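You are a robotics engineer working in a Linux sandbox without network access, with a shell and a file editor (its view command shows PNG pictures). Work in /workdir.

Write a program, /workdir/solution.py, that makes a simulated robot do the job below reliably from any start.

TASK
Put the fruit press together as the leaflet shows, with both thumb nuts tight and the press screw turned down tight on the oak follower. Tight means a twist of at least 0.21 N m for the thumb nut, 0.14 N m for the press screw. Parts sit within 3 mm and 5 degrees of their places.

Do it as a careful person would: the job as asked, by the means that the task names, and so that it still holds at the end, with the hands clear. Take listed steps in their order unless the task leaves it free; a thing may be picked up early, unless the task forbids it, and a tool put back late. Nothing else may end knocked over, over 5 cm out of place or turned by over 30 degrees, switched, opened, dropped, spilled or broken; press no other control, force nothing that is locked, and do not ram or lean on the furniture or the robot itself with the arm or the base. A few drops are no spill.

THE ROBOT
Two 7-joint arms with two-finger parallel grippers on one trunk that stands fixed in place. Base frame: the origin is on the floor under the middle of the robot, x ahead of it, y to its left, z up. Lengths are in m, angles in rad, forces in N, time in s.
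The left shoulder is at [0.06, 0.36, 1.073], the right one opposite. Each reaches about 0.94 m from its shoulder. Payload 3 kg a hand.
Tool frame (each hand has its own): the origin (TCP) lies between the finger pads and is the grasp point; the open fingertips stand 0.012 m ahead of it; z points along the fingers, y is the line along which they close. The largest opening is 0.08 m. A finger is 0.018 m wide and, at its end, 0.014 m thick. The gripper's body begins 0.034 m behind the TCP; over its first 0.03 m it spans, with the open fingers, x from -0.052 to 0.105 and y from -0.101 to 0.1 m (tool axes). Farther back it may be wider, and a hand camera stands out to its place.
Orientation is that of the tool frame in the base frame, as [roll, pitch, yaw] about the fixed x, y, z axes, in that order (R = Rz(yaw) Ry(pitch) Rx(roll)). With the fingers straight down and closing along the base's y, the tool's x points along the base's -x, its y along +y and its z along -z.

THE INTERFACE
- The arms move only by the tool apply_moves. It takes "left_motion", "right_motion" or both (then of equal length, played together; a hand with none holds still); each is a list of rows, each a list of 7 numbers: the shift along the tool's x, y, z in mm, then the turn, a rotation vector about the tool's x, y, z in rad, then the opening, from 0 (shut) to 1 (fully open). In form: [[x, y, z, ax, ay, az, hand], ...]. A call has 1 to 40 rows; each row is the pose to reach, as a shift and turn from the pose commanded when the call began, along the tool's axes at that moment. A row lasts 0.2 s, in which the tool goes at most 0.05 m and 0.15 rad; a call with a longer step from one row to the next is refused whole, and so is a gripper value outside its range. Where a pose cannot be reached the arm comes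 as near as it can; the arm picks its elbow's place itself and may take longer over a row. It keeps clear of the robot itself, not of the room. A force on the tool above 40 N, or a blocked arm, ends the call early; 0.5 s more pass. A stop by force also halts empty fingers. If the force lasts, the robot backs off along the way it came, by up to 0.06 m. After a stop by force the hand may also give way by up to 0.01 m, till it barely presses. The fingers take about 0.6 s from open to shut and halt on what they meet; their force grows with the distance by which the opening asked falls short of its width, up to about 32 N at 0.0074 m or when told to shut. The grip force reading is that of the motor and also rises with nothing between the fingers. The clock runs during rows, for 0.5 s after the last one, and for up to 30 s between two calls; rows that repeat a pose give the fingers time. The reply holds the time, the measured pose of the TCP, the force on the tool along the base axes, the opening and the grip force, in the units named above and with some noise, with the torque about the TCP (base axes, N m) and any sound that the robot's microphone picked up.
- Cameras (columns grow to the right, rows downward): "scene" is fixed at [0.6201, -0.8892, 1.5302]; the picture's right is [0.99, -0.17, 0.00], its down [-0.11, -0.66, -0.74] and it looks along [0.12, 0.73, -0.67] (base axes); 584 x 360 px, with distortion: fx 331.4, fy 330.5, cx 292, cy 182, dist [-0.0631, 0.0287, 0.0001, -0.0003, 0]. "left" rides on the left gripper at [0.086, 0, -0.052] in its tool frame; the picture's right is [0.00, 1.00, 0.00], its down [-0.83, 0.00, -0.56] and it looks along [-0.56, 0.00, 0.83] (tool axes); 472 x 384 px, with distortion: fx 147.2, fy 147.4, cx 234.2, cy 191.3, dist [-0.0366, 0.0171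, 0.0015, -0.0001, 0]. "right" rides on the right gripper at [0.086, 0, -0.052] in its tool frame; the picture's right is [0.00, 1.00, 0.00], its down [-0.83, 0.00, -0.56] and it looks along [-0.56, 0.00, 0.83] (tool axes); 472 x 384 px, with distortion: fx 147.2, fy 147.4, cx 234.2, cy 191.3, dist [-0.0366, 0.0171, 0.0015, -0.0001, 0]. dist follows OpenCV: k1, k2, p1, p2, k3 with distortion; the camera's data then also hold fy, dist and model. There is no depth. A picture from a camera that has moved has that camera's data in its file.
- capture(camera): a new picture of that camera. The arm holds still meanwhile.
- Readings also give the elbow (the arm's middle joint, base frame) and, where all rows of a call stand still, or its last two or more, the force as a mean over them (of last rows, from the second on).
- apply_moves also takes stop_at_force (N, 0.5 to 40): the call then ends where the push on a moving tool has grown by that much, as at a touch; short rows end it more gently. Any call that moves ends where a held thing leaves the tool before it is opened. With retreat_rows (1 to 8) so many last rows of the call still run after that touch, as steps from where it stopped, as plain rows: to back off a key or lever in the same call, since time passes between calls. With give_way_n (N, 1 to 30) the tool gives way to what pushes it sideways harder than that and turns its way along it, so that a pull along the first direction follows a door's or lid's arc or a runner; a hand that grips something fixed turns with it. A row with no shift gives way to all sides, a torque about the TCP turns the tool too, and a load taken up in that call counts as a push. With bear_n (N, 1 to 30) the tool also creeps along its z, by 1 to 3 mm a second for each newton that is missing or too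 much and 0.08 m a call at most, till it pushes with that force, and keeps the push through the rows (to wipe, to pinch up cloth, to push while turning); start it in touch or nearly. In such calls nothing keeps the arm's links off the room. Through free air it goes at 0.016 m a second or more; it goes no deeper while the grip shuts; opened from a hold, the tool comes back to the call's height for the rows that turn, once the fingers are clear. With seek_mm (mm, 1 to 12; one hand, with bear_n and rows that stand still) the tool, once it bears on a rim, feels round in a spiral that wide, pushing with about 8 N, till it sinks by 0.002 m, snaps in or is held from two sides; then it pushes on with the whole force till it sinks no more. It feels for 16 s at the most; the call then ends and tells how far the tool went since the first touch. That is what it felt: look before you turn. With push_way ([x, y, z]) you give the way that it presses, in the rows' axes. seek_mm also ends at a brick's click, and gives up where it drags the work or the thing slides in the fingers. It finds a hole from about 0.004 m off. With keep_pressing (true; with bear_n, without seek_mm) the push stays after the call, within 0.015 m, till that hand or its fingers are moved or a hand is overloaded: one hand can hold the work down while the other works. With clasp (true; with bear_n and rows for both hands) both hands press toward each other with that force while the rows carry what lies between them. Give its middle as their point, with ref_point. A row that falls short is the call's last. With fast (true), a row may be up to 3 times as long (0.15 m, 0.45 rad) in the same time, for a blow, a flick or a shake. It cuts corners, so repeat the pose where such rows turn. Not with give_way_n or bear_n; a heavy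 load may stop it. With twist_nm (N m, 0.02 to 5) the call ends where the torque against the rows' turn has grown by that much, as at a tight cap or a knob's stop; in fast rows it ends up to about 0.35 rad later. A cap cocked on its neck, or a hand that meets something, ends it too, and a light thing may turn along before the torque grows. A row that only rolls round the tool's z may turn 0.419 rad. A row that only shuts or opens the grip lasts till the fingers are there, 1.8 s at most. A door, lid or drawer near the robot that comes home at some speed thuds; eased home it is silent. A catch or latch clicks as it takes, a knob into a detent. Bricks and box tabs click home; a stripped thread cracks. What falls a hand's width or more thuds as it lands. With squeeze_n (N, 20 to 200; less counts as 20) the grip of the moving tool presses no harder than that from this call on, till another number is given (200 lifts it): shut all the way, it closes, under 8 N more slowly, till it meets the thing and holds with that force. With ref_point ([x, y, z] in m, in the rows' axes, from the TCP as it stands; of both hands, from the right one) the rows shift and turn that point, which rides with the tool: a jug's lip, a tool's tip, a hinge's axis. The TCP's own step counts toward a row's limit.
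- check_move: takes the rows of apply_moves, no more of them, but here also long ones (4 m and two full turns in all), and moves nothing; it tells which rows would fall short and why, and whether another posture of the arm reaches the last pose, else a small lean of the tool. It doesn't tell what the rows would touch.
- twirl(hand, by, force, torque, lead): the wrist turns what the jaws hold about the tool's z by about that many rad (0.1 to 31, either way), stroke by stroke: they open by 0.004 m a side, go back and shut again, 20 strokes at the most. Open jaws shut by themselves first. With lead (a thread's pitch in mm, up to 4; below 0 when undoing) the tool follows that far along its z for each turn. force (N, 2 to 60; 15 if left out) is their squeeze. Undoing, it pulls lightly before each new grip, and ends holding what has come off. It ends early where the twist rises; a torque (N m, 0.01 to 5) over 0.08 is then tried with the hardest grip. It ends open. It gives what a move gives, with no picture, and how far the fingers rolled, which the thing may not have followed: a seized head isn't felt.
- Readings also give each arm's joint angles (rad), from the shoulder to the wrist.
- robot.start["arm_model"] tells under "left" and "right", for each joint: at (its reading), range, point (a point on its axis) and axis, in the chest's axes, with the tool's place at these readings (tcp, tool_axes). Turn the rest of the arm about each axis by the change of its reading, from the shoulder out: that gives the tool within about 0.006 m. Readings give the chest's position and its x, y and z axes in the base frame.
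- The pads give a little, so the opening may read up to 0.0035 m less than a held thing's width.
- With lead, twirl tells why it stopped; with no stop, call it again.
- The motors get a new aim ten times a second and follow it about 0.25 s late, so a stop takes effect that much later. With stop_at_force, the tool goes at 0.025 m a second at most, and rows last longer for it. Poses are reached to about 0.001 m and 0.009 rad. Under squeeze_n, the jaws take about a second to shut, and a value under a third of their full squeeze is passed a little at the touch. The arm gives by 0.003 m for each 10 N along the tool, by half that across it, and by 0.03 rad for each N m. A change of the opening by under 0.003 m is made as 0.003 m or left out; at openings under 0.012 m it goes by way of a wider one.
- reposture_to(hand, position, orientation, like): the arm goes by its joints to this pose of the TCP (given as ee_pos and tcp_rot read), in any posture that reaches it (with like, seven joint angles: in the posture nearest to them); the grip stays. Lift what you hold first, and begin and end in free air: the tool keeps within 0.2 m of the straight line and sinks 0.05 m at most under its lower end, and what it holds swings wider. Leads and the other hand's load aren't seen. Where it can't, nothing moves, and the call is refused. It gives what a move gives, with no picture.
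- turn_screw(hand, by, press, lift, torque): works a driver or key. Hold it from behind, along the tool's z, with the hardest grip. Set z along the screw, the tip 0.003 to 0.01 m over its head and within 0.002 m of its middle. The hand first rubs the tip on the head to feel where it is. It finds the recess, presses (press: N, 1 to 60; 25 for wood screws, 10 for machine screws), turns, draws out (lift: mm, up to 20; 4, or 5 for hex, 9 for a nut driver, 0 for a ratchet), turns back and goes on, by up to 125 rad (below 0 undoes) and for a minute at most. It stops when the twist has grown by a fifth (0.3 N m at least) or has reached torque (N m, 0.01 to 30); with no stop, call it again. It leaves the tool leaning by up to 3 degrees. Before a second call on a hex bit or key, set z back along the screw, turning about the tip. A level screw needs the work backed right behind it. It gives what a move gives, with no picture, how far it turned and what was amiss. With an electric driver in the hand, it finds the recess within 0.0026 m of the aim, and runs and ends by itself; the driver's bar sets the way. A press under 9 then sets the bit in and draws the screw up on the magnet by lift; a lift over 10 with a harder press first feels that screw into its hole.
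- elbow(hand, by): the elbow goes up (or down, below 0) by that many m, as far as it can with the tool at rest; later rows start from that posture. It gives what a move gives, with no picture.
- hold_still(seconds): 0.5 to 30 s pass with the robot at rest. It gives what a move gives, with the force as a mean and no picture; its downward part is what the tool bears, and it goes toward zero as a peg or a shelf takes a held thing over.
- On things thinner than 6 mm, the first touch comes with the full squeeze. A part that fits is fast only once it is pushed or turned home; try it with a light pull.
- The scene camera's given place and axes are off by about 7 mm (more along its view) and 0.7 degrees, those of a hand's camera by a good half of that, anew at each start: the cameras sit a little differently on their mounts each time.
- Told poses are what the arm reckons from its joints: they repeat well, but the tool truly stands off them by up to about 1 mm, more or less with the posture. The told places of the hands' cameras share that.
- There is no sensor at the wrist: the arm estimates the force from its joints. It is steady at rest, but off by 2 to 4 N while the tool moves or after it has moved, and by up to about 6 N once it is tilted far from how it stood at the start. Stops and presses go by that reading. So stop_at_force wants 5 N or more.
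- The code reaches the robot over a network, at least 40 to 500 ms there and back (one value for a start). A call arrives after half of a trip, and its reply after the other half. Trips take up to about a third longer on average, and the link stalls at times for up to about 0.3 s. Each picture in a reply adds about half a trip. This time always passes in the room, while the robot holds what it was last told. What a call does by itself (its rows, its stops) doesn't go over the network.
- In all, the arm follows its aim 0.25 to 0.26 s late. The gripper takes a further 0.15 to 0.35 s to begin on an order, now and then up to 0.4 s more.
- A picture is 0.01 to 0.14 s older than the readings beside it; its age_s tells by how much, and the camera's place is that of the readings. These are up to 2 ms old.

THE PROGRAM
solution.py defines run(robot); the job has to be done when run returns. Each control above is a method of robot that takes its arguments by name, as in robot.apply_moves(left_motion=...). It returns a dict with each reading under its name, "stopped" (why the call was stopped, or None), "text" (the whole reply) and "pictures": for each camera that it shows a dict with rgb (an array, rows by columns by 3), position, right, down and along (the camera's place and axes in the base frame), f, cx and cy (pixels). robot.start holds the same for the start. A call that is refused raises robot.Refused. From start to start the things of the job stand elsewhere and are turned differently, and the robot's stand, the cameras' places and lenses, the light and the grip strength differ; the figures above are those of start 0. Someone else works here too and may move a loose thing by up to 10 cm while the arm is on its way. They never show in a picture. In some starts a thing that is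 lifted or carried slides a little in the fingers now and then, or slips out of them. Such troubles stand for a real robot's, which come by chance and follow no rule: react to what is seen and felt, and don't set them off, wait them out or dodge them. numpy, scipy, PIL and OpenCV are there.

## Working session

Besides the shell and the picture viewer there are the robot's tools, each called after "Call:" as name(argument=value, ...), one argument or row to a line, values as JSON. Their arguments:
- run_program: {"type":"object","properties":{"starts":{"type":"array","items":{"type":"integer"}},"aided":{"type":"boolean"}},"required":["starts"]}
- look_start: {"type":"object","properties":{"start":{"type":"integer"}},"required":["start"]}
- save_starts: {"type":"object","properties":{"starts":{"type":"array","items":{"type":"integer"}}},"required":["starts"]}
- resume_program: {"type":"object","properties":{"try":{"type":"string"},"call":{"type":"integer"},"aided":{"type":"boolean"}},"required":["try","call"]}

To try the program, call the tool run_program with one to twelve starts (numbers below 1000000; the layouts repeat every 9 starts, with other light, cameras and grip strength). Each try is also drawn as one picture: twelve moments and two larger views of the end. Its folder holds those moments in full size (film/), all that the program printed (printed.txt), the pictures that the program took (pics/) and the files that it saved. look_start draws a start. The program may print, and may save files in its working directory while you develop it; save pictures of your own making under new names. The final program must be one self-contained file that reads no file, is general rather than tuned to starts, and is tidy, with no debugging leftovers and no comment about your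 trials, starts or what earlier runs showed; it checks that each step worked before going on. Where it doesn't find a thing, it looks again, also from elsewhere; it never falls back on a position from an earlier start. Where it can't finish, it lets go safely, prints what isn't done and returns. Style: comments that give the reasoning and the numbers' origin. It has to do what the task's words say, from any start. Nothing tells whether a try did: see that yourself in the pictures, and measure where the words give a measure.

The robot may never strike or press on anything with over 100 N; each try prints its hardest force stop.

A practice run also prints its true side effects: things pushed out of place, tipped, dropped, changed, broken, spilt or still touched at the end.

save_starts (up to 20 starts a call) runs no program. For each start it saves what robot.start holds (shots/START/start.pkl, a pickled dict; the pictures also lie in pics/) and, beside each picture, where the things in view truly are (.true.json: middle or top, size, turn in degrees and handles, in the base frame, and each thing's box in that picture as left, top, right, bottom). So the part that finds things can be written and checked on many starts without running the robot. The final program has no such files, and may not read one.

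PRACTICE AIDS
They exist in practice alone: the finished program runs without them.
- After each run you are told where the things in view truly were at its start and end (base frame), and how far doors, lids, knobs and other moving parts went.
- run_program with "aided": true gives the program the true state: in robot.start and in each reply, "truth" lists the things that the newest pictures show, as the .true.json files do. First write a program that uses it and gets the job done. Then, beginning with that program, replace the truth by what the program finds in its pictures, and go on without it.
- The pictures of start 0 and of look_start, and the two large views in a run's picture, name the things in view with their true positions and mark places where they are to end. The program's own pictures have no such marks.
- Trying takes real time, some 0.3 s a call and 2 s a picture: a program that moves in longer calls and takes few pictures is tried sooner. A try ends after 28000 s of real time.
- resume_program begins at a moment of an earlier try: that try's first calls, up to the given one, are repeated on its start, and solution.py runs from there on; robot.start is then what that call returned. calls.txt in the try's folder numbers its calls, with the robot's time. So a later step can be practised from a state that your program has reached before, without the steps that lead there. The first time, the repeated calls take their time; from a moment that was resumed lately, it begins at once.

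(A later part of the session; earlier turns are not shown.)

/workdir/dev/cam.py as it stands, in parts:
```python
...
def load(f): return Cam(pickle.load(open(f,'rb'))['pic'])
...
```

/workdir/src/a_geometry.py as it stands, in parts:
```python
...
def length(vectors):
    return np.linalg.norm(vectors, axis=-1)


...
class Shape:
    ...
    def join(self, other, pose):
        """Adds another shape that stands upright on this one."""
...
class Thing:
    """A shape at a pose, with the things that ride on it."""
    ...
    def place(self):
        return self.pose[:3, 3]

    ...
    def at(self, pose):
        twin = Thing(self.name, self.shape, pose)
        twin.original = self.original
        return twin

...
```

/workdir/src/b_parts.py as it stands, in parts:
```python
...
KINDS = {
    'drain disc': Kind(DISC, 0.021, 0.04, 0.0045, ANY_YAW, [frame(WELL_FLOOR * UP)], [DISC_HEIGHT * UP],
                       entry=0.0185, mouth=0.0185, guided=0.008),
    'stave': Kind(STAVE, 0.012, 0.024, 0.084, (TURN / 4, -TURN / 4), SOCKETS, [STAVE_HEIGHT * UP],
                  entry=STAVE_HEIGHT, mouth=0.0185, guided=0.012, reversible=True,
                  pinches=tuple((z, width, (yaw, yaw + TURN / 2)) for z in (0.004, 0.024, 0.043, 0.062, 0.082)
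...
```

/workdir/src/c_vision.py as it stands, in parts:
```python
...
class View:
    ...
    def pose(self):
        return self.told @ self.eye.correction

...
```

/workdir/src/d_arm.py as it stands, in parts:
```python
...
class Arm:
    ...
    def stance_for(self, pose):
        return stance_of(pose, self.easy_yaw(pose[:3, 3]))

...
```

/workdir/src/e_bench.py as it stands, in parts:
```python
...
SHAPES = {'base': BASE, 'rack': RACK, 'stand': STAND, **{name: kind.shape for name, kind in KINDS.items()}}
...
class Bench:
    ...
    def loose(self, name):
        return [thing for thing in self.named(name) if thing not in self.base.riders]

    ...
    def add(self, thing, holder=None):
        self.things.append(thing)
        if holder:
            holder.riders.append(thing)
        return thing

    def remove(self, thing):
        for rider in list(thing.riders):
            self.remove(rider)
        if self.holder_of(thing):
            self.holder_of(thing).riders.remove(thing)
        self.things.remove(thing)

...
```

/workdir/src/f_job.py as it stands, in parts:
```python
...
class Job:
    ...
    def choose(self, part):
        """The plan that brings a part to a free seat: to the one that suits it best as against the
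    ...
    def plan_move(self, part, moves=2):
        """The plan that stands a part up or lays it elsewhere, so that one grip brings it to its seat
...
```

```bash
cd /workdir; sed -n 1,330p src/f_job.py
```

```text
# ----------------------------------------------------------------------------------------------
# The job
# ----------------------------------------------------------------------------------------------

# Where a part is tried, one after the other, if it comes down on a rim: the pictures are good to about 1 mm.
TRIES = np.vstack([np.zeros((2, 3))] + [circle(0.0009 * ring, count=6 * ring) for ring in (1, 2, 3)])
SEATED = 0.002  # a touch is good to 1 mm, and the task allows 3 mm
ATTEMPTS = 15  # at one step; standing a fallen part up can take several


class Job:
    def __init__(self, robot):
        self.arms = [Arm(robot, 'left'), Arm(robot, 'right')]
        self.bench = Bench()
        self.busy = None  # the arm that is over the bench; the other one is parked
        self.plan = Plan()  # by which the last part was taken
        self.trail = []  # the places at which that part has been
        self.dice = np.random.default_rng(0)  # so that a second attempt is not the same as the first
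        self.steps = [('find the parts and draw the base within reach of both hands', self.prepare)]
        for name, kind in KINDS.items():
            count = len(kind.seats)
            for verb, step in [('put in', self.install)] + [('tighten', self.tighten)] * (kind.lead > 0):
                self.steps += [(f'{verb} {name} {k + 1} of {count}', partial(step, name, k)) for k in range(count)]

    def work(self):
        """Takes the steps in the leaflet's order, each till it tells that it is done."""
        while self.steps:
            task, step = self.steps[0]
            for _ in range(ATTEMPTS):
                try:
                    if step():
                        break
                except Mishap as mishap:
                    print(f'{task}: {mishap}')
            else:
                raise Trouble(f'{ATTEMPTS} attempts have failed')
            self.steps.pop(0)

    # Getting about

    def nearest_first(self, place):
        return sorted(self.arms, key=lambda arm: arm.distance(place))

    def travel(self, arm, goal, opening=None):
        if self.busy not in (arm, None):
            self.park(self.busy)
        self.busy = arm
        return self.cross(arm, goal, opening)

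    def park(self, arm):
        self.cross(arm, np.r_[0.5, 0.5 * arm.sign, self.bench.height + 0.31, 0, 0, 0])

    def cross(self, arm, goal, opening=None):
        """Straight up, over all that stands near the way with 0.025 m to spare, and straight down.

        The fingers take a new opening only when they are up. Tells whether the arm got there.
        """
        solid = np.vstack([BODY.corners, FINGERTIP * UP] + ([arm.load.skin] if arm.load else []))
        points, start, level = self.bench.points(), arm.aim, 0.0
        for stance in [start, *between(start, goal, 0.04)]:
            top = points[length((points - stance[:3])[:, :2]) < 0.18, 2].max(initial=self.bench.height)
            level = max(level, top + 0.025 + stance[2] - carry(tool_pose(stance), solid)[:, 2].min())

        def way(*corners):
            return [arm.within_reach(stance) for a, b in zip(corners, corners[1:]) if length(b - a)
                    for stance in between(a, b, 0.036)]

        climb, drop = max(0, level - start[2]), max(0, level - goal[2])
        upward = way(start, raised(start, min(climb, 0.012)), raised(start, climb))
        onward = way(raised(start, climb), raised(goal, drop), goal)[:-1]
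        if opening not in (None, arm.opening):
            if upward:
                arm.go(*upward, step=0.048)
            upward, arm.opening = [], opening
        return arm.go(*upward, *onward, goal, step=0.048)

    def look_round(self, place, height):
        """Pictures of a place from three sides, with the hand at a height over the bench or as little higher as it must."""
        arm, views = self.nearest_first(place)[0], []
        relief = Relief(self.bench.height, self.bench.things, 0.03)
        solid = np.vstack([BODY.skin, finger_shape(FULL_OPENING).skin])
        for turn in 1.4, -0.2, -1.8:
            yaw = arm.easy_yaw(place) + arm.sign * turn
            stance = np.r_[(place - 0.02 * heading(yaw))[:2], self.bench.height + height, yaw, 0, 0]
            while relief.clearance(carry(tool_pose(arm.within_reach(stance)), solid)) < 0.02:
                stance = raised(stance, 0.01)
            self.travel(arm, arm.within_reach(stance), FULL_OPENING)
            views.append(arm.look())
        return views

    # Making ready

    def prepare(self):
        self.bench = bench = Bench()
        overviews = []
        for arm in self.arms:
            arm.opening = FULL_OPENING
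            arm.go(raised(arm.aim, max(0, bench.height + 0.25 - arm.aim[2])),
                   np.r_[0.62, 0.36 * arm.sign, bench.height + 0.31, 0, 0, 0])
            overviews.append(arm.look())
        self.park(self.arms[1])
        # The base is looked for wherever both hands could get at it.
        shared = np.array([0.76, 0, bench.height])
        closer = (view for y in (0.15, -0.15) for view in self.look_round(shared + (0, y, 0), 0.27))
        if not any(bench.find('base', [view], shared, (0.22, 0.35)) for view in chain(overviews, closer)):
            raise Mishap('the base is not to be seen')
        bench.find_front(overviews)
        sights = {}
        for arm in self.arms:
            sights[arm] = self.sight_base(arm)
            self.travel(arm, np.r_[0.76, bench.base.place[1] + 0.38 * arm.sign, bench.height + 0.26, 0, 0, 0])
            overviews.append(arm.look())
        arm = self.nearest_first(bench.base.place)[0]
        self.touch_well(arm)
        for views in sights.values():
            self.calibrate(views, 0)
        for name in ON_BENCH:
            bench.find(name, overviews, carry(bench.front, (0.19, bench.base.place[1], 0)), (0.24, 0.6))
        self.draw_base(arm)
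        return True

    def sight_base(self, arm):
        """Four pictures of the base, with the hand turned and leant, show how its camera sits."""
        base, views = self.bench.base, []
        ahead = arm.azimuth(base.place)
        for turn, lean, back in (1.2, 0.3, 0.03), (0, 0, 0.07), (-1.4, 0, 0.06), (0, -0.25, 0.1):
            place = base.place - back * heading(ahead) + 0.255 * UP
            self.travel(arm, arm.within_reach(np.r_[place, ahead + arm.sign * turn, lean * heading(ahead)[:2]]))
            views.append(arm.look())
        base.pose = match(views, base, [], 0.02, 0.1)[0]
        self.calibrate(views, 0.01)
        if min(score([view], base, []) for view in views) < 1.4 * FOUND:
            arm.eye.correction = np.eye(4)
            raise Mishap('the pictures of the base do not agree')
        return views

    def calibrate(self, views, height_spread):
        """The spreads of the camera are those that the task gives for a hand camera."""
        base = self.bench.base
        base.pose = fit(views, base, [], (0.01, 0.01, height_spread, 0, 0, 0.05),
                        eye_spread=(0.005, 0.005, 0.007, 0.008, 0.008, 0.008), reaches=(8, 6, 4, 3, 2, 1.5, 1.5))
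        self.bench.height = base.place[2]

    def touch_well(self, arm):
        """Pictures give the height to 2 mm, a touch of the well's floor to a fraction of that."""
        base = self.bench.base
        yaw = np.arctan(base.pose[1, 0] / base.pose[0, 0])
        floor = np.r_[base.place + (-0.03, 0, WELL_FLOOR + FINGERTIP), yaw, 0, 0]
        self.travel(arm, raised(floor, 0.035), 0.0)
        if not arm.feel(raised(floor, -0.008), floor[2], floor[2] - 0.005) or abs(arm.pose[2, 3] - floor[2]) > 0.006:
            raise Mishap('the floor of the base is not where the pictures show it')
        self.bench.set_height(self.bench.height + arm.pose[2, 3] - floor[2])
        arm.go(np.r_[floor[:2], arm.pose[2, 3] + 0.005, floor[3:]])

    def draw_base(self, arm):
        """With the fingers in the well, slides the base till each hand can stand upright over its axis.

        That is so within 0.77 m of the shoulder. The feet, 0.084 m long either way, stay on the bench.
        """
        bench, base = self.bench, self.bench.base
        others = cKDTree(np.vstack([thing.skin for thing in bench.apart_from(base)] + [np.zeros(3)]))

        def worth(shift):
            room = min(others.query(base.skin[::3] + share * shift, distance_upper_bound=0.02)[0].min() for share in (0.3, 0.6, 1))
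            if shift.any() and (bench.depth(base.place + shift) < 0.095 or room < 0.008):
                return -np.inf
            return -max(0.72, *(each.distance(base.place + shift) for each in self.arms)) - 0.1 * length(shift)

        shift, _ = best_of([np.array([-x, x * slant, 0]) for x in np.arange(0, 0.2, 0.01) for slant in (0, -0.15, 0.15)], worth)
        if shift.any():
            # The fingers meet the wall 0.046 m from the axis, and under the 30 N of the pull they lag by 0.01 m.
            start = np.r_[(base.place + 0.036 * unit(shift))[:2], arm.aim[2:]]
            end = start + np.r_[shift + 0.02 * unit(shift), 0, 0, 0]
            arm.go(start)
            arm.play(between(start, end, 0.0018))
            arm.go(arm.aim - np.r_[0.03 * unit(shift), 0, 0, 0], step=0.01)
            base.pose = shifted(base.pose, np.r_[(arm.aim - start)[:2], 0] + 0.01 * unit(shift))
        arm.go(raised(arm.aim, 0.1))
        arm.set_fingers(FULL_OPENING)
        if not bench.follow(base, [arm.look()]):
            raise Mishap('the base is not to be seen after the pull')

    # Finding a part and a way to take it

    def seek(self, name):
        """Looks for the missing parts of a kind: first where the last one has been, then along the bench."""
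        bench = self.bench
        sweep = [carry(bench.front, (0.18, bench.base.place[1] + y, 0)) for y in (0, 0.25, 0.5, -0.25, -0.5)]
        for place in self.trail + sweep:
            views = self.look_round(place, 0.24)
            bench.refresh(views, place)
            while bench.lacks(name):
                part, worth = bench.hunt(name, views, place, 0.2)
                if worth > STILL_THERE:
                    # From close by, the part is confirmed and shows which way up it is.
                    height = part.skin[:, 2].max() - bench.height + 0.04 + 0.3 * np.ptp(part.skin, axis=0).max()
                    part, worth = bench.hunt(name, self.look_round(part.middle, height), part.middle, 0.02, part)
                if worth < FOUND:
                    break
                bench.adopt(part)
            else:
                return

    def choose(self, part):
        """The plan that brings a part to a free seat: to the one that suits it best as against the
        part that lies farthest from it, which is likely the other arm's."""
        bench = self.bench

        def plan_for(part, seat):
            return next(filter(None, (plan_seat(arm, bench, part, seat) for arm in self.nearest_first(part.place))), Plan())

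        rival = max([part, *bench.loose(part.name)], key=lambda other: length(other.place - part.place))
        plans = filter(None, (plan_for(part, seat) for holder, seat in bench.vacancies(part.name) if holder is bench.base))
        if self.nearest_first(rival.place) == self.nearest_first(part.place):
            # The tightest seat is best filled while its neighbours are empty.
            return min(plans, key=lambda plan: plan.mark, default=Plan())
        return max(plans, key=lambda plan: plan.mark - max(-3, plan_for(rival, plan.goal).mark), default=Plan())

    def plan_move(self, part, moves=2):
        """The plan that stands a part up or lays it elsewhere, so that one grip brings it to its seat
        after so many moves at the most."""
        bench = self.bench
        plans = [laid for arm in self.arms for plan in pinches(arm, bench, part) for laid in lies(bench, plan)]
        plans.sort(key=lambda plan: self.dice.normal(-plan.mark, 0.15))
        for plan in plans[:2] + plans[2:30:7]:
            for landing in islice(landings(bench, plan), 8):
                laid = righted(part.at(landing.goal))
                if self.choose(laid) or (moves > 1 and laid.tilt > 1 and self.plan_move(laid, moves - 1)):
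                    return landing
        return Plan()

    def plan_clearing(self, part):
        """The plan that takes a seated stave out again, when another has fallen between them."""
        bench = self.bench
        if part.name != 'stave' or length((part.middle - bench.base.place)[:2]) > ROD_SPAN:
            return Plan()
        nearest = sorted(bench.seated('stave'), key=lambda stave: length(stave.middle - part.middle))
        return next(filter(None, map(self.plan_move, nearest)), Plan())

    # Handling a part

    def check_place(self, arm, part):
        """Looks whether a part, or the holder that it stands in, is still where it was."""
        bench, views, middle = self.bench, [arm.look()], part.middle
        thing = bench.holder_of(part) or part
        if thing is bench.base:
            self.check_base(views, part.place)
        elif not bench.follow(thing, views):
            bench.remove(thing)
            raise Mishap(f'the {thing.name} is no longer where it was')
        if length(part.middle - middle) > 0.012:
            raise Mishap(f'the {thing.name} has been moved')
        if thing is not part:
            bench.turn_in_berth(part, views)

    def drag(self, part):
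        """Draws a part 0.04 m nearer, or else into the open, with the shut fingers on its near edge:
        their rubber grips better than the bench."""
        bench, arm, skin = self.bench, self.nearest_first(part.place)[0], part.skin
        ahead = arm.azimuth(part.place)
        edge = skin[skin @ heading(ahead) < (skin @ heading(ahead)).min() + 0.022]
        spot = np.r_[edge[:, :2].mean(0), edge[:, 2].max()]
        site = Site(arm, bench, spot, 0.05, part, 0.0)
        others = cKDTree(np.vstack([thing.skin for thing in bench.apart_from(part)]))
        poses = fingertip_poses(arm, spot, np.arange(0, 0.8, 0.05), ANY_YAW[::3])

        def room(shift):
            return min(others.query(skin + shift)[0].min(), bench.depth(part.middle + shift) - 0.03, 0.008)

        for shift in sorted(-0.04 * heading(ahead + np.array(sorted(span(3, 0.5), key=abs))), key=room, reverse=True):
            pose, mark = best_of(poses, lambda pose: site.rate(pose) + site.rate(shifted(pose, shift)) - 3 * slant(pose))
            if np.isfinite(mark):
                stance = arm.stance_for(pose)
                self.trail = [part.middle]
                self.travel(arm, raised(stance, 0.04), 0.0)
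                self.check_place(arm, part)
                bench.remove(part)
                arm.feel(raised(stance, -0.003), stance[2])
                arm.rub(shift)
                arm.go(raised(arm.aim, 0.05))
                return
        raise Trouble(f'the {part.name} is out of reach')

    def take(self, plan):
        """Looks at a part from just above, grips it and checks the grip."""
        arm, part = plan.arm, plan.part
        self.plan, self.trail = plan, [part.middle]
        pose = part.pose @ plan.grip
        # The hand comes down between the planes of its pads, from where the fingertips clear the part.
        way = UP - pose[:3, 1] * pose[2, 1]
        clear = np.r_[way / way[2] * (part.skin[:, 2].max() + FINGERTIP + 0.005 - pose[2, 3]), 0, 0, 0]
        if not self.travel(arm, raised(arm.stance_for(pose) + clear, 0.02), plan.opening):
            raise Mishap(f'the arm does not get to the {part.name}')
        self.check_place(arm, part)
        stance = stance_of(part.pose @ plan.grip, arm.aim[3]) - arm.drift
        arm.go(stance + clear)
        self.bench.remove(part)
        if not arm.feel(stance, force=10) or arm.pose[2, 3] < stance[2] + 0.003:
            arm.set_fingers(0.0)
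        if abs(arm.width - plan.width) > 0.004:
            arm.set_fingers(plan.opening)
            arm.go(raised(stance + clear, 0.02))
            raise Mishap(f'the fingers did not close on the {part.name}')
        arm.load, arm.load_width = part.at(inverse(plan.grip)), arm.width

    def let_go(self, arm):
        arm.load = None
        arm.set_fingers(self.plan.opening)

    def set_down(self, arm, pose):
        """Puts the part in hand down on the bench, and leaves it to be looked at anew."""
        part = arm.load.at(pose)
        self.trail.insert(0, part.middle)
        self.travel(arm, raised(arm.stance_for(pose @ inverse(arm.load.pose)), 0.045))
        self.measure_load(arm, [arm.look()])
        stance = stance_of(pose @ inverse(arm.load.pose), arm.aim[3]) - arm.drift
        arm.go(raised(stance, 0.04))
        arm.feel(raised(stance, -0.004), stance[2])
        self.let_go(arm)
        arm.go(raised(arm.aim, max(0, part.skin[:, 2].max() - arm.aim[2]) + 0.035))

    def put_back(self):
        if self.plan and self.plan.arm.load:
            self.set_down(self.plan.arm, self.plan.part.pose)

    def measure_load(self, arm, views):
        """Sees how the part sits in the fingers. Between two flat pads it can only slide along them and
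        turn about their middle; it is taken to have done so only if that fits the picture clearly better."""
```

```bash
cd /workdir; sed -n '331,$p' src/f_job.py; cat dev/build.sh
```

```text
        held, pads, others = arm.load.at(arm.pose @ arm.load.pose), arm.pose @ frame(0.006 * UP), self.bench.things
        poses = variants(held.pose, pads, span(0.006, 0.001), [0], span(0.008, 0.001), [0], span(0.24, 0.02), [0])
        slid = held.at(poses[scores(views, [view.visible(held, others) for view in views], poses).argmax()])
        kept, slid = (twin.at(fit(views, twin, others, (0.0007, 0.0003, 0.0003, 0.003, 0.005, 0.003), pads))
                      for twin in (held, slid))
        held = slid if score(views, slid, others) > score(views, kept, others) + 0.1 else kept
        arm.load.pose = inverse(arm.pose) @ held.pose

    def check_base(self, views, place, *held):
        """Brings the base's pose up to date, most exactly at one place."""
        bench, base = self.bench, self.bench.base
        whole, others = base.laden(), [*bench.apart_from(base), *held]
        pose = fit(views, whole, others, (0.0015, 0.0015, 0, 0, 0, 0.002), frame(place), reaches=(4, 3, 2, 1.5))
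        if score(views, whole.at(pose), others) > STILL_THERE:
            base.move_to(pose)
        elif not bench.follow(base, views):
            raise Mishap('the base is not to be seen')

    # Putting a part in

    def lower(self, arm, seat):
        """Brings the part in hand over its seat and lets it down till the other parts guide it."""
        kind, base = KINDS[arm.load.name], self.bench.base

        def stance(height, aside=0):
            return arm.stance_for(shifted(base.pose @ seat, height * UP + aside) @ inverse(arm.load.pose))

        def height():
            return (arm.pose @ arm.load.pose - base.pose @ seat)[2, 3]

        self.trail.append((base.pose @ seat)[:3, 3])
        self.travel(arm, stance(kind.entry + 0.018))
        tries = list(TRIES)
        while tries:
            if not tries[0].any():
                # As part and base are measured in one picture, the camera's and the arm's errors drop out.
                views = [arm.look()]
                if height() > kind.entry + 0.012:
                    self.measure_load(arm, views)
                held = arm.load.at(arm.pose @ arm.load.pose)
                self.check_base(views, held.place, held)
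            drift = arm.drift
            start = min(height(), kind.entry + 0.006)
            # A stave halts once more over its socket, for a picture from close by.
            goal = kind.mouth + 0.006 if start > kind.mouth + 0.03 else kind.last - 0.003
            arm.go(stance(start, tries[0]) - drift)
            touched = arm.feel(stance(goal, tries[0]) - drift, *(stance(level)[2] for level in (kind.entry, kind.mouth, kind.last)))
            if height() < kind.guided:
                return height()
            if touched or goal < kind.mouth:
                arm.go(raised(arm.aim, max(kind.mouth - height(), 0) + 0.006))
                tries.pop(0)
        raise Mishap(f'the {arm.load.name} does not go in')

    def touch(self, spot, rise):
        """Presses the shut fingers down toward a spot with 20 N; returns how far above it they are held up."""
        for arm in self.nearest_first(spot):
            site = Site(arm, self.bench, spot, rise)
            pose, mark = best_of(fingertip_poses(arm, spot, (0, 0.1, 0.2, 0.3), ANY_YAW), lambda pose: site.rate(pose) - 30 * pose[2, 2])
            if np.isfinite(mark):
                stance = arm.stance_for(pose)
                self.travel(arm, raised(stance, rise), 0.0)
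                arm.feel(raised(stance, -0.012), *stance[2] + np.arange(-0.012, rise, 0.01), force=20)
                return arm.pose[2, 3] - stance[2]
        raise Trouble('the press is out of reach')

    def press_home(self, part):
        """Presses a part toward its pose, round and round its pressing spots; tells whether it is there."""
        kind, heights = KINDS[part.name], []
        for spot in list(carry(part.pose, kind.tops)) * len(kind.tops):
            heights.append(self.touch(spot, min(kind.guided, 0.015) + 0.006))
            if len(heights) >= len(kind.tops) and np.abs(heights[-len(kind.tops):]).max() < SEATED:
                return True
        return False

    def put_in(self, plan):
        bench, name, kind = self.bench, plan.part.name, KINDS[plan.part.name]
        seat = inverse(bench.base.pose) @ plan.goal
        self.take(plan)
        height = self.lower(plan.arm, seat)
        self.let_go(plan.arm)
        part = Thing(name, kind.shape, bench.base.pose @ seat)
        if kind.lead:
            part.pose = shifted(part.pose, height * UP)
        bench.add(part, bench.base)
        if not kind.lead and len(kind.tops) and abs(height) > SEATED and not self.press_home(part):
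            bench.remove(part)
            self.trail.reverse()
            raise Mishap(f'the {name} is not on its seat')
        self.trail = []

    def install(self, name, index):
        """Puts one more part of a kind on the base, or makes a move toward that; tells whether it is on."""
        bench = self.bench
        self.put_back()
        if bench.lacks(name) and (self.trail or not bench.loose(name)):
            self.seek(name)
        if len(bench.seated(name)) > index:
            return True
        # Fallen parts come first, as they may lie on others. The holders are emptied from the left.
        parts = sorted(bench.loose(name), key=lambda part: (1, -part.place[1]) if bench.holder_of(part)
                       else (0, length(part.middle - bench.base.place)))
        if not parts:
            raise Trouble(f'no {name} is to be seen')
        for part in parts:
            if plan := self.choose(part):
                self.put_in(plan)
                break
            if plan := self.plan_move(part) or self.plan_clearing(part):
                self.take(plan)
                self.set_down(plan.arm, plan.goal)
                break
        else:
            self.drag(parts[0])
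        return len(bench.seated(name)) > index

    def tighten(self, name, index):
        """Screws a part down till the twist stops the fingers, tries it once more, and feels that it is on its seat."""
        bench, kind, part = self.bench, KINDS[name], self.bench.seated(name)[index]
        arm = self.nearest_first(part.place)[0]
        site = Site(arm, bench, part.place, 0.03)
        grip, mark = best_of([grip_at(kind.floor, yaw, 0, 0) for yaw in kind.yaws], lambda grip: site.rate(part.pose @ grip))
        if not np.isfinite(mark):
            raise Trouble(f'no hand can stand upright over the {name}')
        self.travel(arm, raised(arm.stance_for(part.pose @ grip), 0.03), kind.opening)
        self.check_base([arm.look()], part.place)
        # The fingertips keep 1 mm more from the bar than from the bench, as the tool may outrun the thread.
        stance = raised(stance_of(part.pose @ grip, arm.aim[3]) - arm.drift, 0.001)
        arm.go(raised(stance, 0.024))
        arm.feel(stance, force=10)
        # A call makes up to three turns, and either thread has six at most. The wrist only estimates the
        # torque, so it is asked for more than the task's; the check asks no more than a weak grip can hold.
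        for _ in range(4):
            if arm.twirl(20, kind.torque + 0.1, kind.lead):
                break
        tight = arm.twirl(1, kind.torque + 0.04, kind.lead)
        seat = shifted(part.pose, (bench.height + kind.seats[0][2, 3] - part.place[2]) * UP)
        height = self.touch(carry(seat, kind.tops[0]), kind.last + 0.008)
        part.pose = shifted(seat, max(height, 0) * UP)
        if not tight or abs(height) > SEATED:
            raise Mishap(f'the {name} is not tight on its seat')
        return True

    def clear_away(self):
        self.put_back()
        for arm in self.arms:
            self.park(arm)


def run(robot):
    job = Job(robot)
    for stage in job.work, job.clear_away:
        try:
            stage()
        except (Mishap, Trouble, robot.Refused) as trouble:
            print(f'Stopped: {trouble}.')
    if job.steps:
        print('Not done: ' + '; '.join(task for task, _ in job.steps) + '.')
#!/bin/bash
# build.sh final | build.sh dev [resume state file] [stop text]
cd /workdir; cat src/[a-z]_*.py > solution.py
if [ "$1" = dev ]; then cat dev/tail.py >> solution.py; echo "_RESUME, _STOP = '$2', '$3'" >> solution.py; [ -n "$4" ] && cat "$4" >> solution.py; fi
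python3 -c "import solution" && wc -l solution.py
```

```bash
cd /workdir; cat dev/tail.py; cat dev/x2.py; cat dev/vt.py; cat dev/t10.py; cat dev/t12.py; ls; ls dev
```

```text
# ======== development wrapper (not part of the final program) ========
import pickle as _pk, time as _tm, traceback as _tb
np.set_printoptions(suppress=True, linewidth=250, precision=4)
_S = dict(calls=0, n=0, t=0.0, log=None, job=None)
def _log(*a):
    print(f"[{_S['calls']} {_S['t']:.0f}]", *a, file=_S['log'], flush=True)
def _mm(x): return (np.asarray(x) * 1000).round(1)
def _d6(A, B):
    M = inverse(A) @ B
    return f'{_mm(M[:3,3])} {_mm(Rotation.from_matrix(M[:3,:3]).as_rotvec()).round()}'
class _Robot:
    def __init__(s, r): s.r = r; s.start = r.start; s.Refused = r.Refused
    def __getattr__(s, name):
        def call(**k):
            r = getattr(s.r, name)(**k); _S['calls'] += 1
            if 'time' in r: _S['t'] = r['time']
            if name != 'capture':
                h = k.get('hand') or ('left' if 'left_motion' in k else 'right')
                extra = {x: r[x] for x in r if not x.startswith(('left', 'right', 'chest', 'text', 'pic', 'stop', 'time', 'truth'))}
                _log('  ', name[:5], h[0], len(k.get(h + '_motion', [])), 'F' if 'stop_at_force' in k else '', r[h + '_ee_pos'], r[h + '_wrist_force'], r[h + '_gripper_width'], r[h + '_finger_force'], (r['stopped'] or '')[:60], extra or '')
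            return r
        return call
def _wrap(owner, name, after):
    f = getattr(owner, name) if isinstance(owner, type) else owner[name]
    def g(*a, **k): return after(f, *a, **k)
    if isinstance(owner, type): setattr(owner, name, g)
    else: owner[name] = g
def _things(b): return [(t.name, t.pose, b.things.index(b.holder_of(t)) if b.holder_of(t) else None) for t in b.things]
def _view(f, s, picture, eye, hand):
    f(s, picture, eye, hand); job = _S['job']; arm = [a for a in job.arms if a.eye is eye][0]
    pic = dict(picture); pic['rgb'] = cv2.imencode('.png', pic['rgb'])[1]
    _pk.dump(dict(pic=pic, tool=hand.pose, width=arm.width, eye=(eye.correction, eye.grey), side=arm.side, things=_things(job.bench), height=job.bench.height, front=job.bench.front,
                  load=arm.load and (arm.load.name, arm.load.pose)), open(f"v{_S['calls']:04d}.pk", 'wb'))
    _log('look', arm.side[0], 'drift', _mm(arm.drift))
_wrap(View, '__init__', _view)
def _settle(f, views, thing, *a):
    r = f(views, thing, *a)
    if not _S.get('quiet'): _log('settle', thing.name, _d6(thing.pose, r[0]), f'{r[1]:.2f}')
    return r
_wrap(globals(), 'settle', _settle)
def _search(f, views, thing, *a):
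    if _S.get('quiet'): return f(views, thing, *a)
    _S['quiet'] = 1; r = f(views, thing, *a); _S['quiet'] = 0
    _log('search', thing.name, r[0][:3, 3], f'{bearing(r[0][:3,0]):.2f} up {r[0][2,:3].round(1)} score {r[1]:.2f}'); return r
_wrap(globals(), 'search', _search)
def _measure(f, s, arm, *a):
    p = arm.load.pose.copy(); r = f(s, arm, *a); _log('inhand', arm.load.name, _d6(p, arm.load.pose), _S.get('score')); return r
def _cbase(f, s, *a):
    b = s.bench.base.pose; f(s, *a); _log('base', _d6(b, s.bench.base.pose), _S.get('score'))
_wrap(Job, 'check_base', _cbase)
def _hunt(f, s, name, views, middle, half, *a):
    _S['quiet'] = 2; t, w = f(s, name, views, middle, half, *a); _S['quiet'] = 0
    _log('hunt', name, half, t.middle, f'tilt {np.degrees(t.tilt):.0f} worth {w:.2f}')
    _pk.dump((name, t.pose, w, middle, half, [h.pose for h in a]), open(f"h{_S['calls']:04d}.pk", 'wb')); return t, w
_wrap(Bench, 'hunt', _hunt)
def _setdown(f, s, arm, pose):
    _log('setdown', arm.load.name, pose[:3, 3], f'tilt {np.degrees(arm.load.at(pose).tilt):.0f}', arm.stance_for(pose @ inverse(arm.load.pose)).round(3)); return f(s, arm, pose)
_wrap(Job, 'set_down', _setdown)
def _drag(f, s, part):
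    _log('drag', part.name, part.middle); return f(s, part)
_wrap(Job, 'drag', _drag)
def _score(f, *a):
    r = f(*a); _S['score'] = round(float(r), 2); return r
_wrap(globals(), 'score', _score)
_wrap(Job, 'measure_load', _measure)
def _touch(f, s, spot, *a):
    r = f(s, spot, *a); _log('touch', spot, _mm(r)); return r
_wrap(Job, 'touch', _touch)
def _take(f, s, p):
    _log('take', p.part.name, p.arm.side, p.arm.stance_for(p.part.pose @ p.grip).round(3), f'tilt {np.degrees(p.part.tilt):.0f} width {p.width}'); return f(s, p)
_wrap(Job, 'take', _take)
def _lower(f, s, arm, seat, *a):
    _S['seat'] = seat; _log('lower', arm.load.name, seat[:3, 3], arm.stance_for(s.bench.base.pose @ seat @ inverse(arm.load.pose)).round(3))
    try: return f(s, arm, seat, *a)
    finally: _S['seat'] = None
_wrap(Job, 'lower', _lower)
def _feel(f, s, *a, **k):
    r = f(s, *a, **k)
    if s.load and _S.get('seat') is not None: _log('felt', s.load.name, r, _d6(_S['job'].bench.base.pose @ _S['seat'], s.pose @ s.load.pose))
    return r
_wrap(Arm, 'feel', _feel)
def _adopt(f, s):
    if hasattr(s, 'aim'): _log('adopt', _mm(s.drift))
    f(s)
_wrap(Arm, 'adopt_reading', _adopt)
def _init(f, s, robot):
    f(s, robot); _S['job'] = s
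    def step(task, g):
        _log('=====', task)
        _pk.dump(dict(things=_things(s.bench), height=s.bench.height, front=s.bench.front, ends=s.bench.ends, left=len(s.steps), task=task, trail=s.trail, busy=s.busy and s.busy.side,
                      arms=[dict(aim=a.aim, opening=a.opening, eye=(a.eye.correction, a.eye.grey), load=a.load and (a.load.name, a.load.pose), lw=a.load_width) for a in s.arms]), open(f"s{_S['calls']:04d}.pk", 'wb'))
        if _STOP and _STOP in task: raise Trouble('dev stop')
        try: return g()
        except Exception as e:
            _log('!!!!!', type(e).__name__, e); raise
    s.steps = [(t, partial(step, t, g)) for t, g in s.steps]
    if _RESUME:
        d = _pk.load(open(_RESUME, 'rb')); b = s.bench; b.height, b.front, b.ends = d['height'], d['front'], d['ends']; _S['calls'] = int(_RESUME[-7:-3])
        b.things = [Thing(n, SHAPES[n], p) for n, p, h in d['things']]
        for t, (n, p, h) in zip(b.things, d['things']):
            if h is not None: b.things[h].riders.append(t)
        s.steps = s.steps[[t for t, _ in s.steps].index(d['task']):]; s.trail = d['trail']
        for a, e in zip(s.arms, d['arms']):
            a.aim, a.opening, (a.eye.correction, a.eye.grey), a.load_width = e['aim'], e['opening'], e['eye'], e['lw']
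            a.load = e['load'] and Thing(e['load'][0], SHAPES[e['load'][0]], e['load'][1])
            if d['busy'] == a.side: s.busy = a
_wrap(Job, '__init__', _init)
_run = run
def run(robot):
    _S['log'] = open('log.txt', 'w'); t0 = _tm.time()
    try: _run(_Robot(robot))
    except Exception: print(_tb.format_exc()[-900:])
    print('calls', _S['calls'], 'sim', _S['t'], 'real', round(_tm.time() - t0))
class _Dropped(Exception): pass
def _dropper(job, name):
    bench=job.bench; rng=_S['rng']
    job.empty_hands()
    if not bench.loose(name): return
    part=bench.loose(name)[rng.integers(len(bench.loose(name)))]
    plan=job.choose(part)
    if not plan: return
    arm=plan.arm; kind=KINDS[name]
    job.take(arm,part,plan.grip)
    goal=arm.stance_for(shifted(plan.seat,(kind.entry+0.018)*UP)@inverse(arm.load.pose))
    real=arm.robot; share=min(1,rng.uniform(0.12,1.05)); st=dict(k=None)
    def play(stances,**o):
        if st['k'] is None: st['k']=min(int(share*len(stances)),len(stances)-1); st['at']=stances[min(st['k']+2,len(stances)-1)]
        return Arm.play(arm,stances,**o)
    class R:
        def apply_moves(s,**k):
            for row in k[arm.side+'_motion']:
                if st['k']<=0: row[6]=min(1,(kind.width+0.02)/0.08)
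                st['k']-=1
            return real.apply_moves(**k)
    arm.robot=R(); arm.play=play
    try: job.travel(arm,goal)
    except Mishap as e: _log('mishap',e)
    arm.robot=real; del arm.play; arm.load=None; arm.set_fingers(0.08)
    _log('DROPPED',name,round(share,2),st['at'][:3])
    for views in job.look_round(st['at'][:3]): pass
    _log('VIEWED')
def _once(g):
    try: g()
    except (Mishap,Trouble) as e: _log('skip',e)
def _init2(f,s,robot):
    f(s,robot); seed=int(robot.start['pictures']['scene']['rgb'].astype(int).sum()); rng=_S['rng']=np.random.default_rng(seed)
    s.seek=lambda name: None
    I=lambda n:(n,partial(_once,partial(s.install,n))); D=lambda n:(n,partial(_once,partial(_dropper,s,n)))
    if seed%3==0: seq=[I('drain disc')]+[I('stave')]*11+[I('hoop'),I('follower'),D('sleeve'),D('sleeve'),D('thumb nut'),D('thumb nut'),D('press screw'),D('crossbar')]
    else:
        st=[I('stave')]*6+[D('stave')]*5; st=[st[k] for k in rng.permutation(11)]
        seq=[I('drain disc') if seed%3==1 else D('drain disc')]+st+[D('sleeve'),D('thumb nut'),D('thumb nut'),D('press screw'),D('sleeve'),D('follower'),D('hoop'),D('crossbar')]
    s.steps=s.steps[:1]+seq
_wrap(Job,'__init__',_init2)
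TRIES=TRIES[:6]
import sys,pickle,glob,os,time
src=''.join(open(f).read() for f in sorted(glob.glob('/workdir/src/[a-z]_*.py')))
exec(compile(src,'all','exec'))
np.set_printoptions(suppress=True,linewidth=200,precision=4)
CAMMOUNT=np.eye(4); CAMMOUNT[:3,:3]=Rotation.from_matrix(np.c_[[0,1,0],[-0.83,0,-0.56],[-0.56,0,0.83]]).as_matrix(); CAMMOUNT[:3,3]=[0.086,0,-0.052]
_H={}
def H(o):
    if o not in _H: _H[o]=finger_shape(o)
    return _H[o]
def caleye(c):
    e=Eye(); e.correction=frame(c[:3],turn=-np.array(c[3:])); return e
def loadv(f,eye,o=0.08):
    d=pickle.load(open(f,'rb')); T=np.eye(4); T[:3,3],T[:3,:3]=d['tcp']
    return View(d['pic'],eye,Thing('hand',H(o),T))
def overlay(items,out='/workdir/tmp/a.png',cell=(600,450),cols=3,maxsc=6):
    ims=[]
    for it in items:
        v,things,others=it[:3]; label=it[3] if len(it)>3 else ''
        pts=[]
        for t in things:
            e,s=v.visible(t,others); M=inverse(v.pose)@t.pose
            pts.append((v.pixels(carry(M,e[:,:3]))[0],v.pixels(carry(M,s[:,:3]))[0]))
        allp=np.vstack([p[0] for p in pts]+[np.zeros((0,2))])
        if len(allp)==0: allp=np.array([[0,0],[472,300]])
        lo,hi=allp.min(0)-8,allp.max(0)+8; sc=min(maxsc,*(np.array(cell)/(hi-lo))); c=(lo+hi)/2
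        A=np.array([[sc,0,cell[0]/2-sc*c[0]],[0,sc,cell[1]/2-sc*c[1]]])
        im=cv2.warpAffine(v.image[:,:,::-1].astype(np.uint8),A,cell,flags=cv2.INTER_CUBIC)
        for e,s in pts:
            for u in e@A[:,:2].T+A[:,2]: cv2.circle(im,tuple((u*8).astype(int)),8,(0,255,0),-1,cv2.LINE_AA,3)
            for u in s@A[:,:2].T+A[:,2]: cv2.circle(im,tuple((u*8).astype(int)),10,(255,255,0),-1,cv2.LINE_AA,3)
        cv2.putText(im,label,(5,15),0,0.5,(0,255,255),1); ims.append(im)
    while len(ims)%cols: ims.append(ims[0]*0)
    cv2.imwrite(out,np.vstack([np.hstack(ims[i:i+cols]) for i in range(0,len(ims),cols)]))
def yawof(T): return bearing(T[:3,0])
def loadp(run,n):
    """a picture saved by the dev wrapper: view, bench, held thing"""
    f=glob.glob(f'/workdir/runs/{run}*/v{n:04d}.pk')[0]; d=pickle.load(open(f,'rb')); pic=dict(d['pic']); pic['rgb']=cv2.imdecode(pic['rgb'],1)
    eye=Eye(); eye.correction,eye.grey=d['eye']; v=View(pic,eye,Thing('fingers',finger_shape(d['width']),d['tool'])); v.side=d['side']
    b=Bench(); b.height,b.front=d['height'],d['front']; b.ends=pickle.load(open(sorted(glob.glob(os.path.dirname(f)+'/s*.pk'))[-1],'rb'))['ends']; b.things=[Thing(k,SHAPES[k],p) for k,p,h in d['things']]
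    for t,(k,p,h) in zip(b.things,d['things']):
        if h is not None: b.things[h].riders.append(t)
    if b.ends is None and b.named('base'): b.ends=b.base.place[1]+np.array([-0.65,0.65])
    held=d['load'] and Thing(d['load'][0],SHAPES[d['load'][0]],d['tool']@d['load'][1])
    return v,b,held
import re
def d6(A,B):
    M=inverse(A)@B; return f'{(M[:3,3]*1e3).round(1)} {(Rotation.from_matrix(M[:3,:3]).as_rotvec()*1e3).round()}'
def events(run,pat):
    return [(int(l[1:].split()[0]),l.split('] ',1)[1].strip()) for l in open(glob.glob(f'/workdir/runs/{run}/log.txt')[0]) if re.search(pat,l)]
exec(open('/workdir/dev/vt.py').read())
from multiprocessing import Pool
cv2.setNumThreads(1)
def cases(s):
    run=f'022_start{s}'; ev=events(run,'DROPPED|VIEWED')
    for (n,l),(m,_) in zip(ev[::2],ev[1::2]):
        name=re.match(r'DROPPED ([a-z ]+) ',l).group(1); at=np.array(l.split('[')[1][:-1].split(),float)
        yield run,n,name,at,[k for k,_ in events(run,'look') if n<k<=m]
def hints(b,name):
    return [h.pose@p for h in b.things for k,p in BERTHS.get(h.name,[]) if k==name]+list(b.base.pose@KINDS[name].seats)
def one(s):
    out=[]; extra=[]
    for run,n,name,at,ns in cases(s):
        if not re.search(sys.argv[1],name): continue
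        L=[loadp(run,k) for k in ns]; views=[l[0] for l in L]; b=L[0][1]
        for v in views: v.eye=views[0].eye
        b.things+=extra; t=time.time()
        H_=[p for p in hints(b,name) if all(length(p[:3,3]-o.place)>0.01 for o in b.named(name)) and length((p[:3,3]-at)[:2])<0.25]
        best,w=b.hunt(name,views,at,0.2)
        if w>0.3: extra.append(best)
        out.append((s,n,name,best.pose,w,ns)); print(s,n,name,f'{w:.2f} tilt {np.degrees(best.tilt):.0f}',best.middle.round(3),f'{time.time()-t:.0f}s',flush=True)
    return out
if __name__=='__main__':
    R=sum(Pool(2).map(one,[int(x) for x in sys.argv[2:]] or range(9,18),1),[]); pickle.dump(R,open('tmp/hunt.pk','wb'))
    items=[]
    for s,n,name,pose,w,ns in R:
        t=Thing(name,SHAPES[name],pose); L=[loadp(f'022_start{s}',k) for k in ns]
        v,b,_=max(L,key=lambda l:len(l[0].visible(t,l[1].things)[0])); items.append((v,[t],b.things,f'{s} {n} {w:.2f} t{np.degrees(t.tilt):.0f}'))
    overlay(items,cell=(250,220),cols=7,maxsc=4)
exec(open('/workdir/dev/vt.py').read())
R=pickle.load(open('tmp/hunt.pk','rb')); items=[]
for a in sys.argv[1:]:
    s,n,name,pose,w,ns=[r for r in R if f'{r[0]}/{r[1]}'==a][0]; t=Thing(name,SHAPES[name],pose)
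    L=[loadp(f'022_start{s}',k) for k in ns]; b=L[0][1]
    print(a,name,round(w,2),'score',round(score([l[0] for l in L],t,b.things),2),'float',Relief(b.height,b.things).clearance(t.skin).round(4),'gap',min(o.shape.gap(carry(inverse(o.pose),t.skin),0.01) for o in b.things))
    items+=[(v,[t],b.things,a) for v,b,_ in L]
overlay(items,cell=(250,220),cols=6,maxsc=3)
dev
pics
runs
shots
solution.py
src
start0
tmp
__pycache__
build.sh
cam.py
dims.py
dims2.py
e1.py
e10.py
e11.py
e12.py
e13.py
e2.py
e3.py
e4.py
e5.py
e6.py
e7.py
e8.py
e9.py
ed.py
felt.py
fit0.py
lib0.py
lib1.py
show.py
slips.py
t1.py
t10.py
t11.py
t12.py
t2.py
t3.py
t4.py
t5.py
t6.py
t7.py
t8.py
t9.py
tail.py
v.py
vt.py
x1.py
x2.py
```

```bash
cd /workdir; export OMP_NUM_THREADS=1; ls runs | tail -20; cat dev/t7.py; ls shots | head -30; ls runs/023_start18 | grep '^s' | head -40 | tr '\n' ' '
```

```text
020_start6
020_start7
020_start8
021_start2
021_start3
022_start10
022_start11
022_start12
022_start13
022_start14
022_start15
022_start16
022_start17
022_start9
023_start18
023_start19
023_start20
023_start21
023_start22
023_start23
# offline check of the planner on the nine layouts
exec(open('/workdir/dev/vt.py').read())
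class Fake: pass
def mkjob(n):
    r=Fake(); r.start=pickle.load(open(f'/workdir/runs/011_start{n}/start.pk','rb')); job=Job(r); b=job.bench
    d=pickle.load(open(f'/workdir/tmp/bench{n}.pk','rb')); b.front=d[-1]@frame((-0.005,0,0))
    b.things=[Thing(k,SHAPES[k],p) for k,p,h in d[:-1]]
    for t,(k,p,h) in zip(b.things,d[:-1]):
        if h is not None: b.things[h].riders.append(t)
    b.ends=b.base.place[1]+np.array([-.6,.6])
    return job
if __name__=='__main__':
  for n in map(int,sys.argv[1:]):
    job=mkjob(n); b=job.bench; arm=job.nearest_first(b.base.place)[0]; p0=b.base.place.copy()
    def play(st,**k): arm.aim=st[-1]
    arm.play=play; arm.go=lambda *p,**k: play(p); arm.look=lambda:None; b.follow=lambda *a:True
    job.draw_base(arm); print(n,'pull',(b.base.place-p0).round(3),b.base.place.round(3),'depth',b.depth(b.base.place).round(3),[a.distance(b.base.place).round(3) for a in job.arms])
    for name,kind in KINDS.items():
        out=[]
        for k in kind.seats:
            t0=time.time()
            part=max(b.loose(name),key=lambda p:p.place[1]); plan=job.choose(part)
            if not plan:
                job.travel=lambda a,s: (setattr(a,'aim',s),print('travel',s.round(3))); job.check_place=lambda *a:0
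                job.take=lambda a,p,g: print('take',a.stance_for(p.pose@g).round(3)); job.set_down=lambda a,s: (setattr(part,'pose',s),print('down',s[:3,3]))
                for a in job.arms: a.feel=a.rub=a.go=a.look=lambda *x,**k:0
                job.bring_nearer(part); plan=job.choose(part)
                if not plan: out.append('FAIL'); break
            arm,grip,seat=plan.arm,plan.grip,inverse(b.base.pose)@plan.seat
            s0,s1=arm.stance_for(part.pose@grip),arm.stance_for(b.base.pose@seat@grip)
            r0=BODY.gap(carry(inverse(part.pose@grip),b.points()),0.03); b.remove(part)
            r1=BODY.gap(carry(inverse(shifted(b.base.pose,kind.last*UP)@seat@grip),b.points()),0.03)
            out.append(f'{arm.side[0]} y{s0[3]:.1f}>{s1[3]:.1f} l{s0[4:]@heading(s0[3])[:2]:.2f} r{r0*1000:.0f},{r1*1000:.0f} {time.time()-t0:.0f}s')
            part.pose=b.base.pose@seat; b.add(part,b.base)
        print('  ',name,' | '.join(out))
0
1
10
11
12
13
14
15
16
17
2
3
4
5
6
7
8
9
s0000.pk s0036.pk s0049.pk s0063.pk s0077.pk s0095.pk s0109.pk s0123.pk s0137.pk s0152.pk s0166.pk s0180.pk s0194.pk s0208.pk s0227.pk s0238.pk s0241.pk s0245.pk s0249.pk s0253.pk s0257.pk s0261.pk s0274.pk s0285.pk s0307.pk s0328.pk s0339.pk s0350.pk s0361.pk s0373.pk s0382.pk s0389.pk solution.py 
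```

```bash
cd /workdir; export OMP_NUM_THREADS=1; cat >> dev/vt.py <<'E'
class Fake: pass
def mkjob(run,task):
    """the job as it stood when a step first began"""
    r=Fake(); r.start=pickle.load(open('/workdir/shots/0/start.pkl','rb')); job=Job(r); b=job.bench
    d=next(d for d in (pickle.load(open(f,'rb')) for f in sorted(glob.glob(f'/workdir/runs/{run}/s0*.pk'))) if task in d['task'])
    b.height,b.front,b.ends=d['height'],d['front'],d['ends']
    b.things=[Thing(n,SHAPES[n],p) for n,p,h in d['things']]
    for t,(n,p,h) in zip(b.things,d['things']):
        if h is not None: b.things[h].riders.append(t)
    return job
def pstr(p):
    if not p: return 'NONE'
    s0,s1=p.arm.stance_for(p.part.pose@p.grip),p.arm.stance_for(p.goal@p.grip)
    return f'{p.arm.side[0]} w{p.width} y{s0[3]:.1f}>{s1[3]:.1f} l{length(s0[4:]):.2f}>{length(s1[4:]):.2f} t{np.degrees(p.part.tilt):.0f}>{np.degrees(p.part.at(p.goal).tilt):.0f} m{p.mark:.1f}'
E
cat > dev/t13.py <<'E'
# offline check of the planner on whole jobs
exec(open('/workdir/dev/vt.py').read())
for run in sys.argv[1:]:
    job=mkjob(run,'disc'); b=job.bench; print(run)
    for name,kind in KINDS.items():
        out=[]
        for k in kind.seats:
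            t0=time.time(); part=max(b.loose(name),key=lambda p:p.place[1]); plan=job.choose(part)
            if not plan:
                mv=job.plan_move(part); out.append('MOVE '+pstr(mv))
                if not mv: break
                b.remove(part); part=b.add(Thing(name,part.shape,mv.goal)); plan=job.choose(part)
            out.append(pstr(plan)+f' {time.time()-t0:.0f}s'); b.remove(part); b.add(Thing(name,part.shape,plan.goal),b.base)
        print('  ',name,' | '.join(out),flush=True)
E
ls -d runs/020*; (python3 dev/t13.py 023_start19 & python3 dev/t13.py 023_start21; wait)
```

```text
runs/020_start0
runs/020_start1
runs/020_start2
runs/020_start3
runs/020_start4
runs/020_start5
runs/020_start6
runs/020_start7
runs/020_start8
023_start19
   drain disc l w0.021 y-0.3>-1.0 l0.00>0.00 t0>0 m3.0 0s
023_start21
   drain disc MOVE NONE
   stave l w0.012 y-1.0>-0.9 l0.30>0.30 t0>0 m2.3 2s | l w0.012 y-1.0>-0.3 l0.00>0.00 t0>0 m3.0 2s | l w0.012 y-1.0>-2.1 l0.00>0.00 t0>0 m3.0 2s | l w0.012 y-1.0>-1.5 l0.00>0.00 t0>0 m3.0 1s | l w0.012 y-1.0>-1.2 l0.00>0.00 t0>0 m3.0 1s | l w0.012 y-1.0>-0.6 l0.00>0.00 t0>0 m3.0 1s | r w0.012 y1.8>-0.1 l0.45>0.45 t0>0 m1.5 1s | r w0.012 y1.8>3.4 l0.45>0.45 t0>0 m1.8 0s | r w0.012 y1.8>0.5 l0.00>0.00 t0>0 m2.9 0s | r w0.012 y1.8>0.8 l0.00>0.00 t0>0 m3.0 0s | r w0.012 y1.8>1.4 l0.00>0.00 t0>0 m3.0 0s
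   stave l w0.012 y-1.7>-1.3 l0.00>0.00 t0>0 m3.0 2s | l w0.012 y-1.7>-0.8 l0.00>0.00 t0>0 m2.9 2s | l w0.012 y-1.7>-0.5 l0.00>0.00 t0>0 m2.9 2s | l w0.012 y-1.7>-0.2 l0.45>0.45 t0>0 m1.9 2s | l w0.012 y-1.7>0.1 l0.45>0.45 t0>0 m1.9 1s | l w0.012 y-1.7>0.7 l0.00>0.00 t0>0 m2.9 1s | r w0.012 y1.4>1.0 l0.30>0.30 t0>0 m2.4 0s | r w0.012 y1.4>0.4 l0.00>0.00 t0>0 m2.9 0s | r w0.012 y1.4>2.1 l0.00>0.00 t0>0 m3.0 0s | r w0.012 y1.4>1.5 l0.00>0.00 t0>0 m3.0 0s | r w0.012 y1.4>1.2 l0.00>0.00 t0>0 m3.0 0s
   hoop l w0.017 y-0.3>-1.2 l0.00>0.00 t0>0 m3.0 0s
   hoop l w0.017 y-1.3>-1.6 l0.30>0.30 t0>0 m2.0 1s
   follower r w0.03 y0.3>1.1 l0.60>0.60 t0>0 m1.7 1s
   follower r w0.03 y0.3>1.0 l0.23>0.23 t0>0 m2.7 1s
   sleeve l w0.022 y0.0>-1.2 l0.00>0.00 t0>0 m2.6 2s | l w0.022 y-0.2>-1.0 l0.00>0.00 t0>0 m2.7 1s
   crossbar MOVE r w0.034 y3.2>1.7 l0.30>0.30 t0>0 m1.5 | r w0.034 y1.7>1.7 l0.00>0.00 t0>0 m3.0 0s
   sleeve l w0.022 y-0.1>-0.8 l0.45>0.45 t0>0 m2.0 2s | l w0.022 y-0.3>-1.4 l0.00>0.00 t0>0 m2.7 1s
   thumb nut r w0.029 y3.1>3.2 l0.60>0.60 t0>0 m1.4 1s | r w0.029 y0.8>1.4 l0.00>0.00 t0>0 m3.0 0s
   crossbar r w0.034 y-0.1>1.5 l0.00>0.00 t0>0 m2.5 0s
   press screw l w0.0505 y-0.8>-1.0 l0.00>0.00 t0>0 m3.0 0s
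   thumb nut r w0.029 y0.5>1.3 l0.00>0.00 t0>0 m3.0 0s | r w0.029 y0.5>1.0 l0.00>0.00 t0>0 m3.0 0s
   press screw l w0.0505 y-0.8>-0.6 l0.07>0.08 t0>0 m2.8 0s
```

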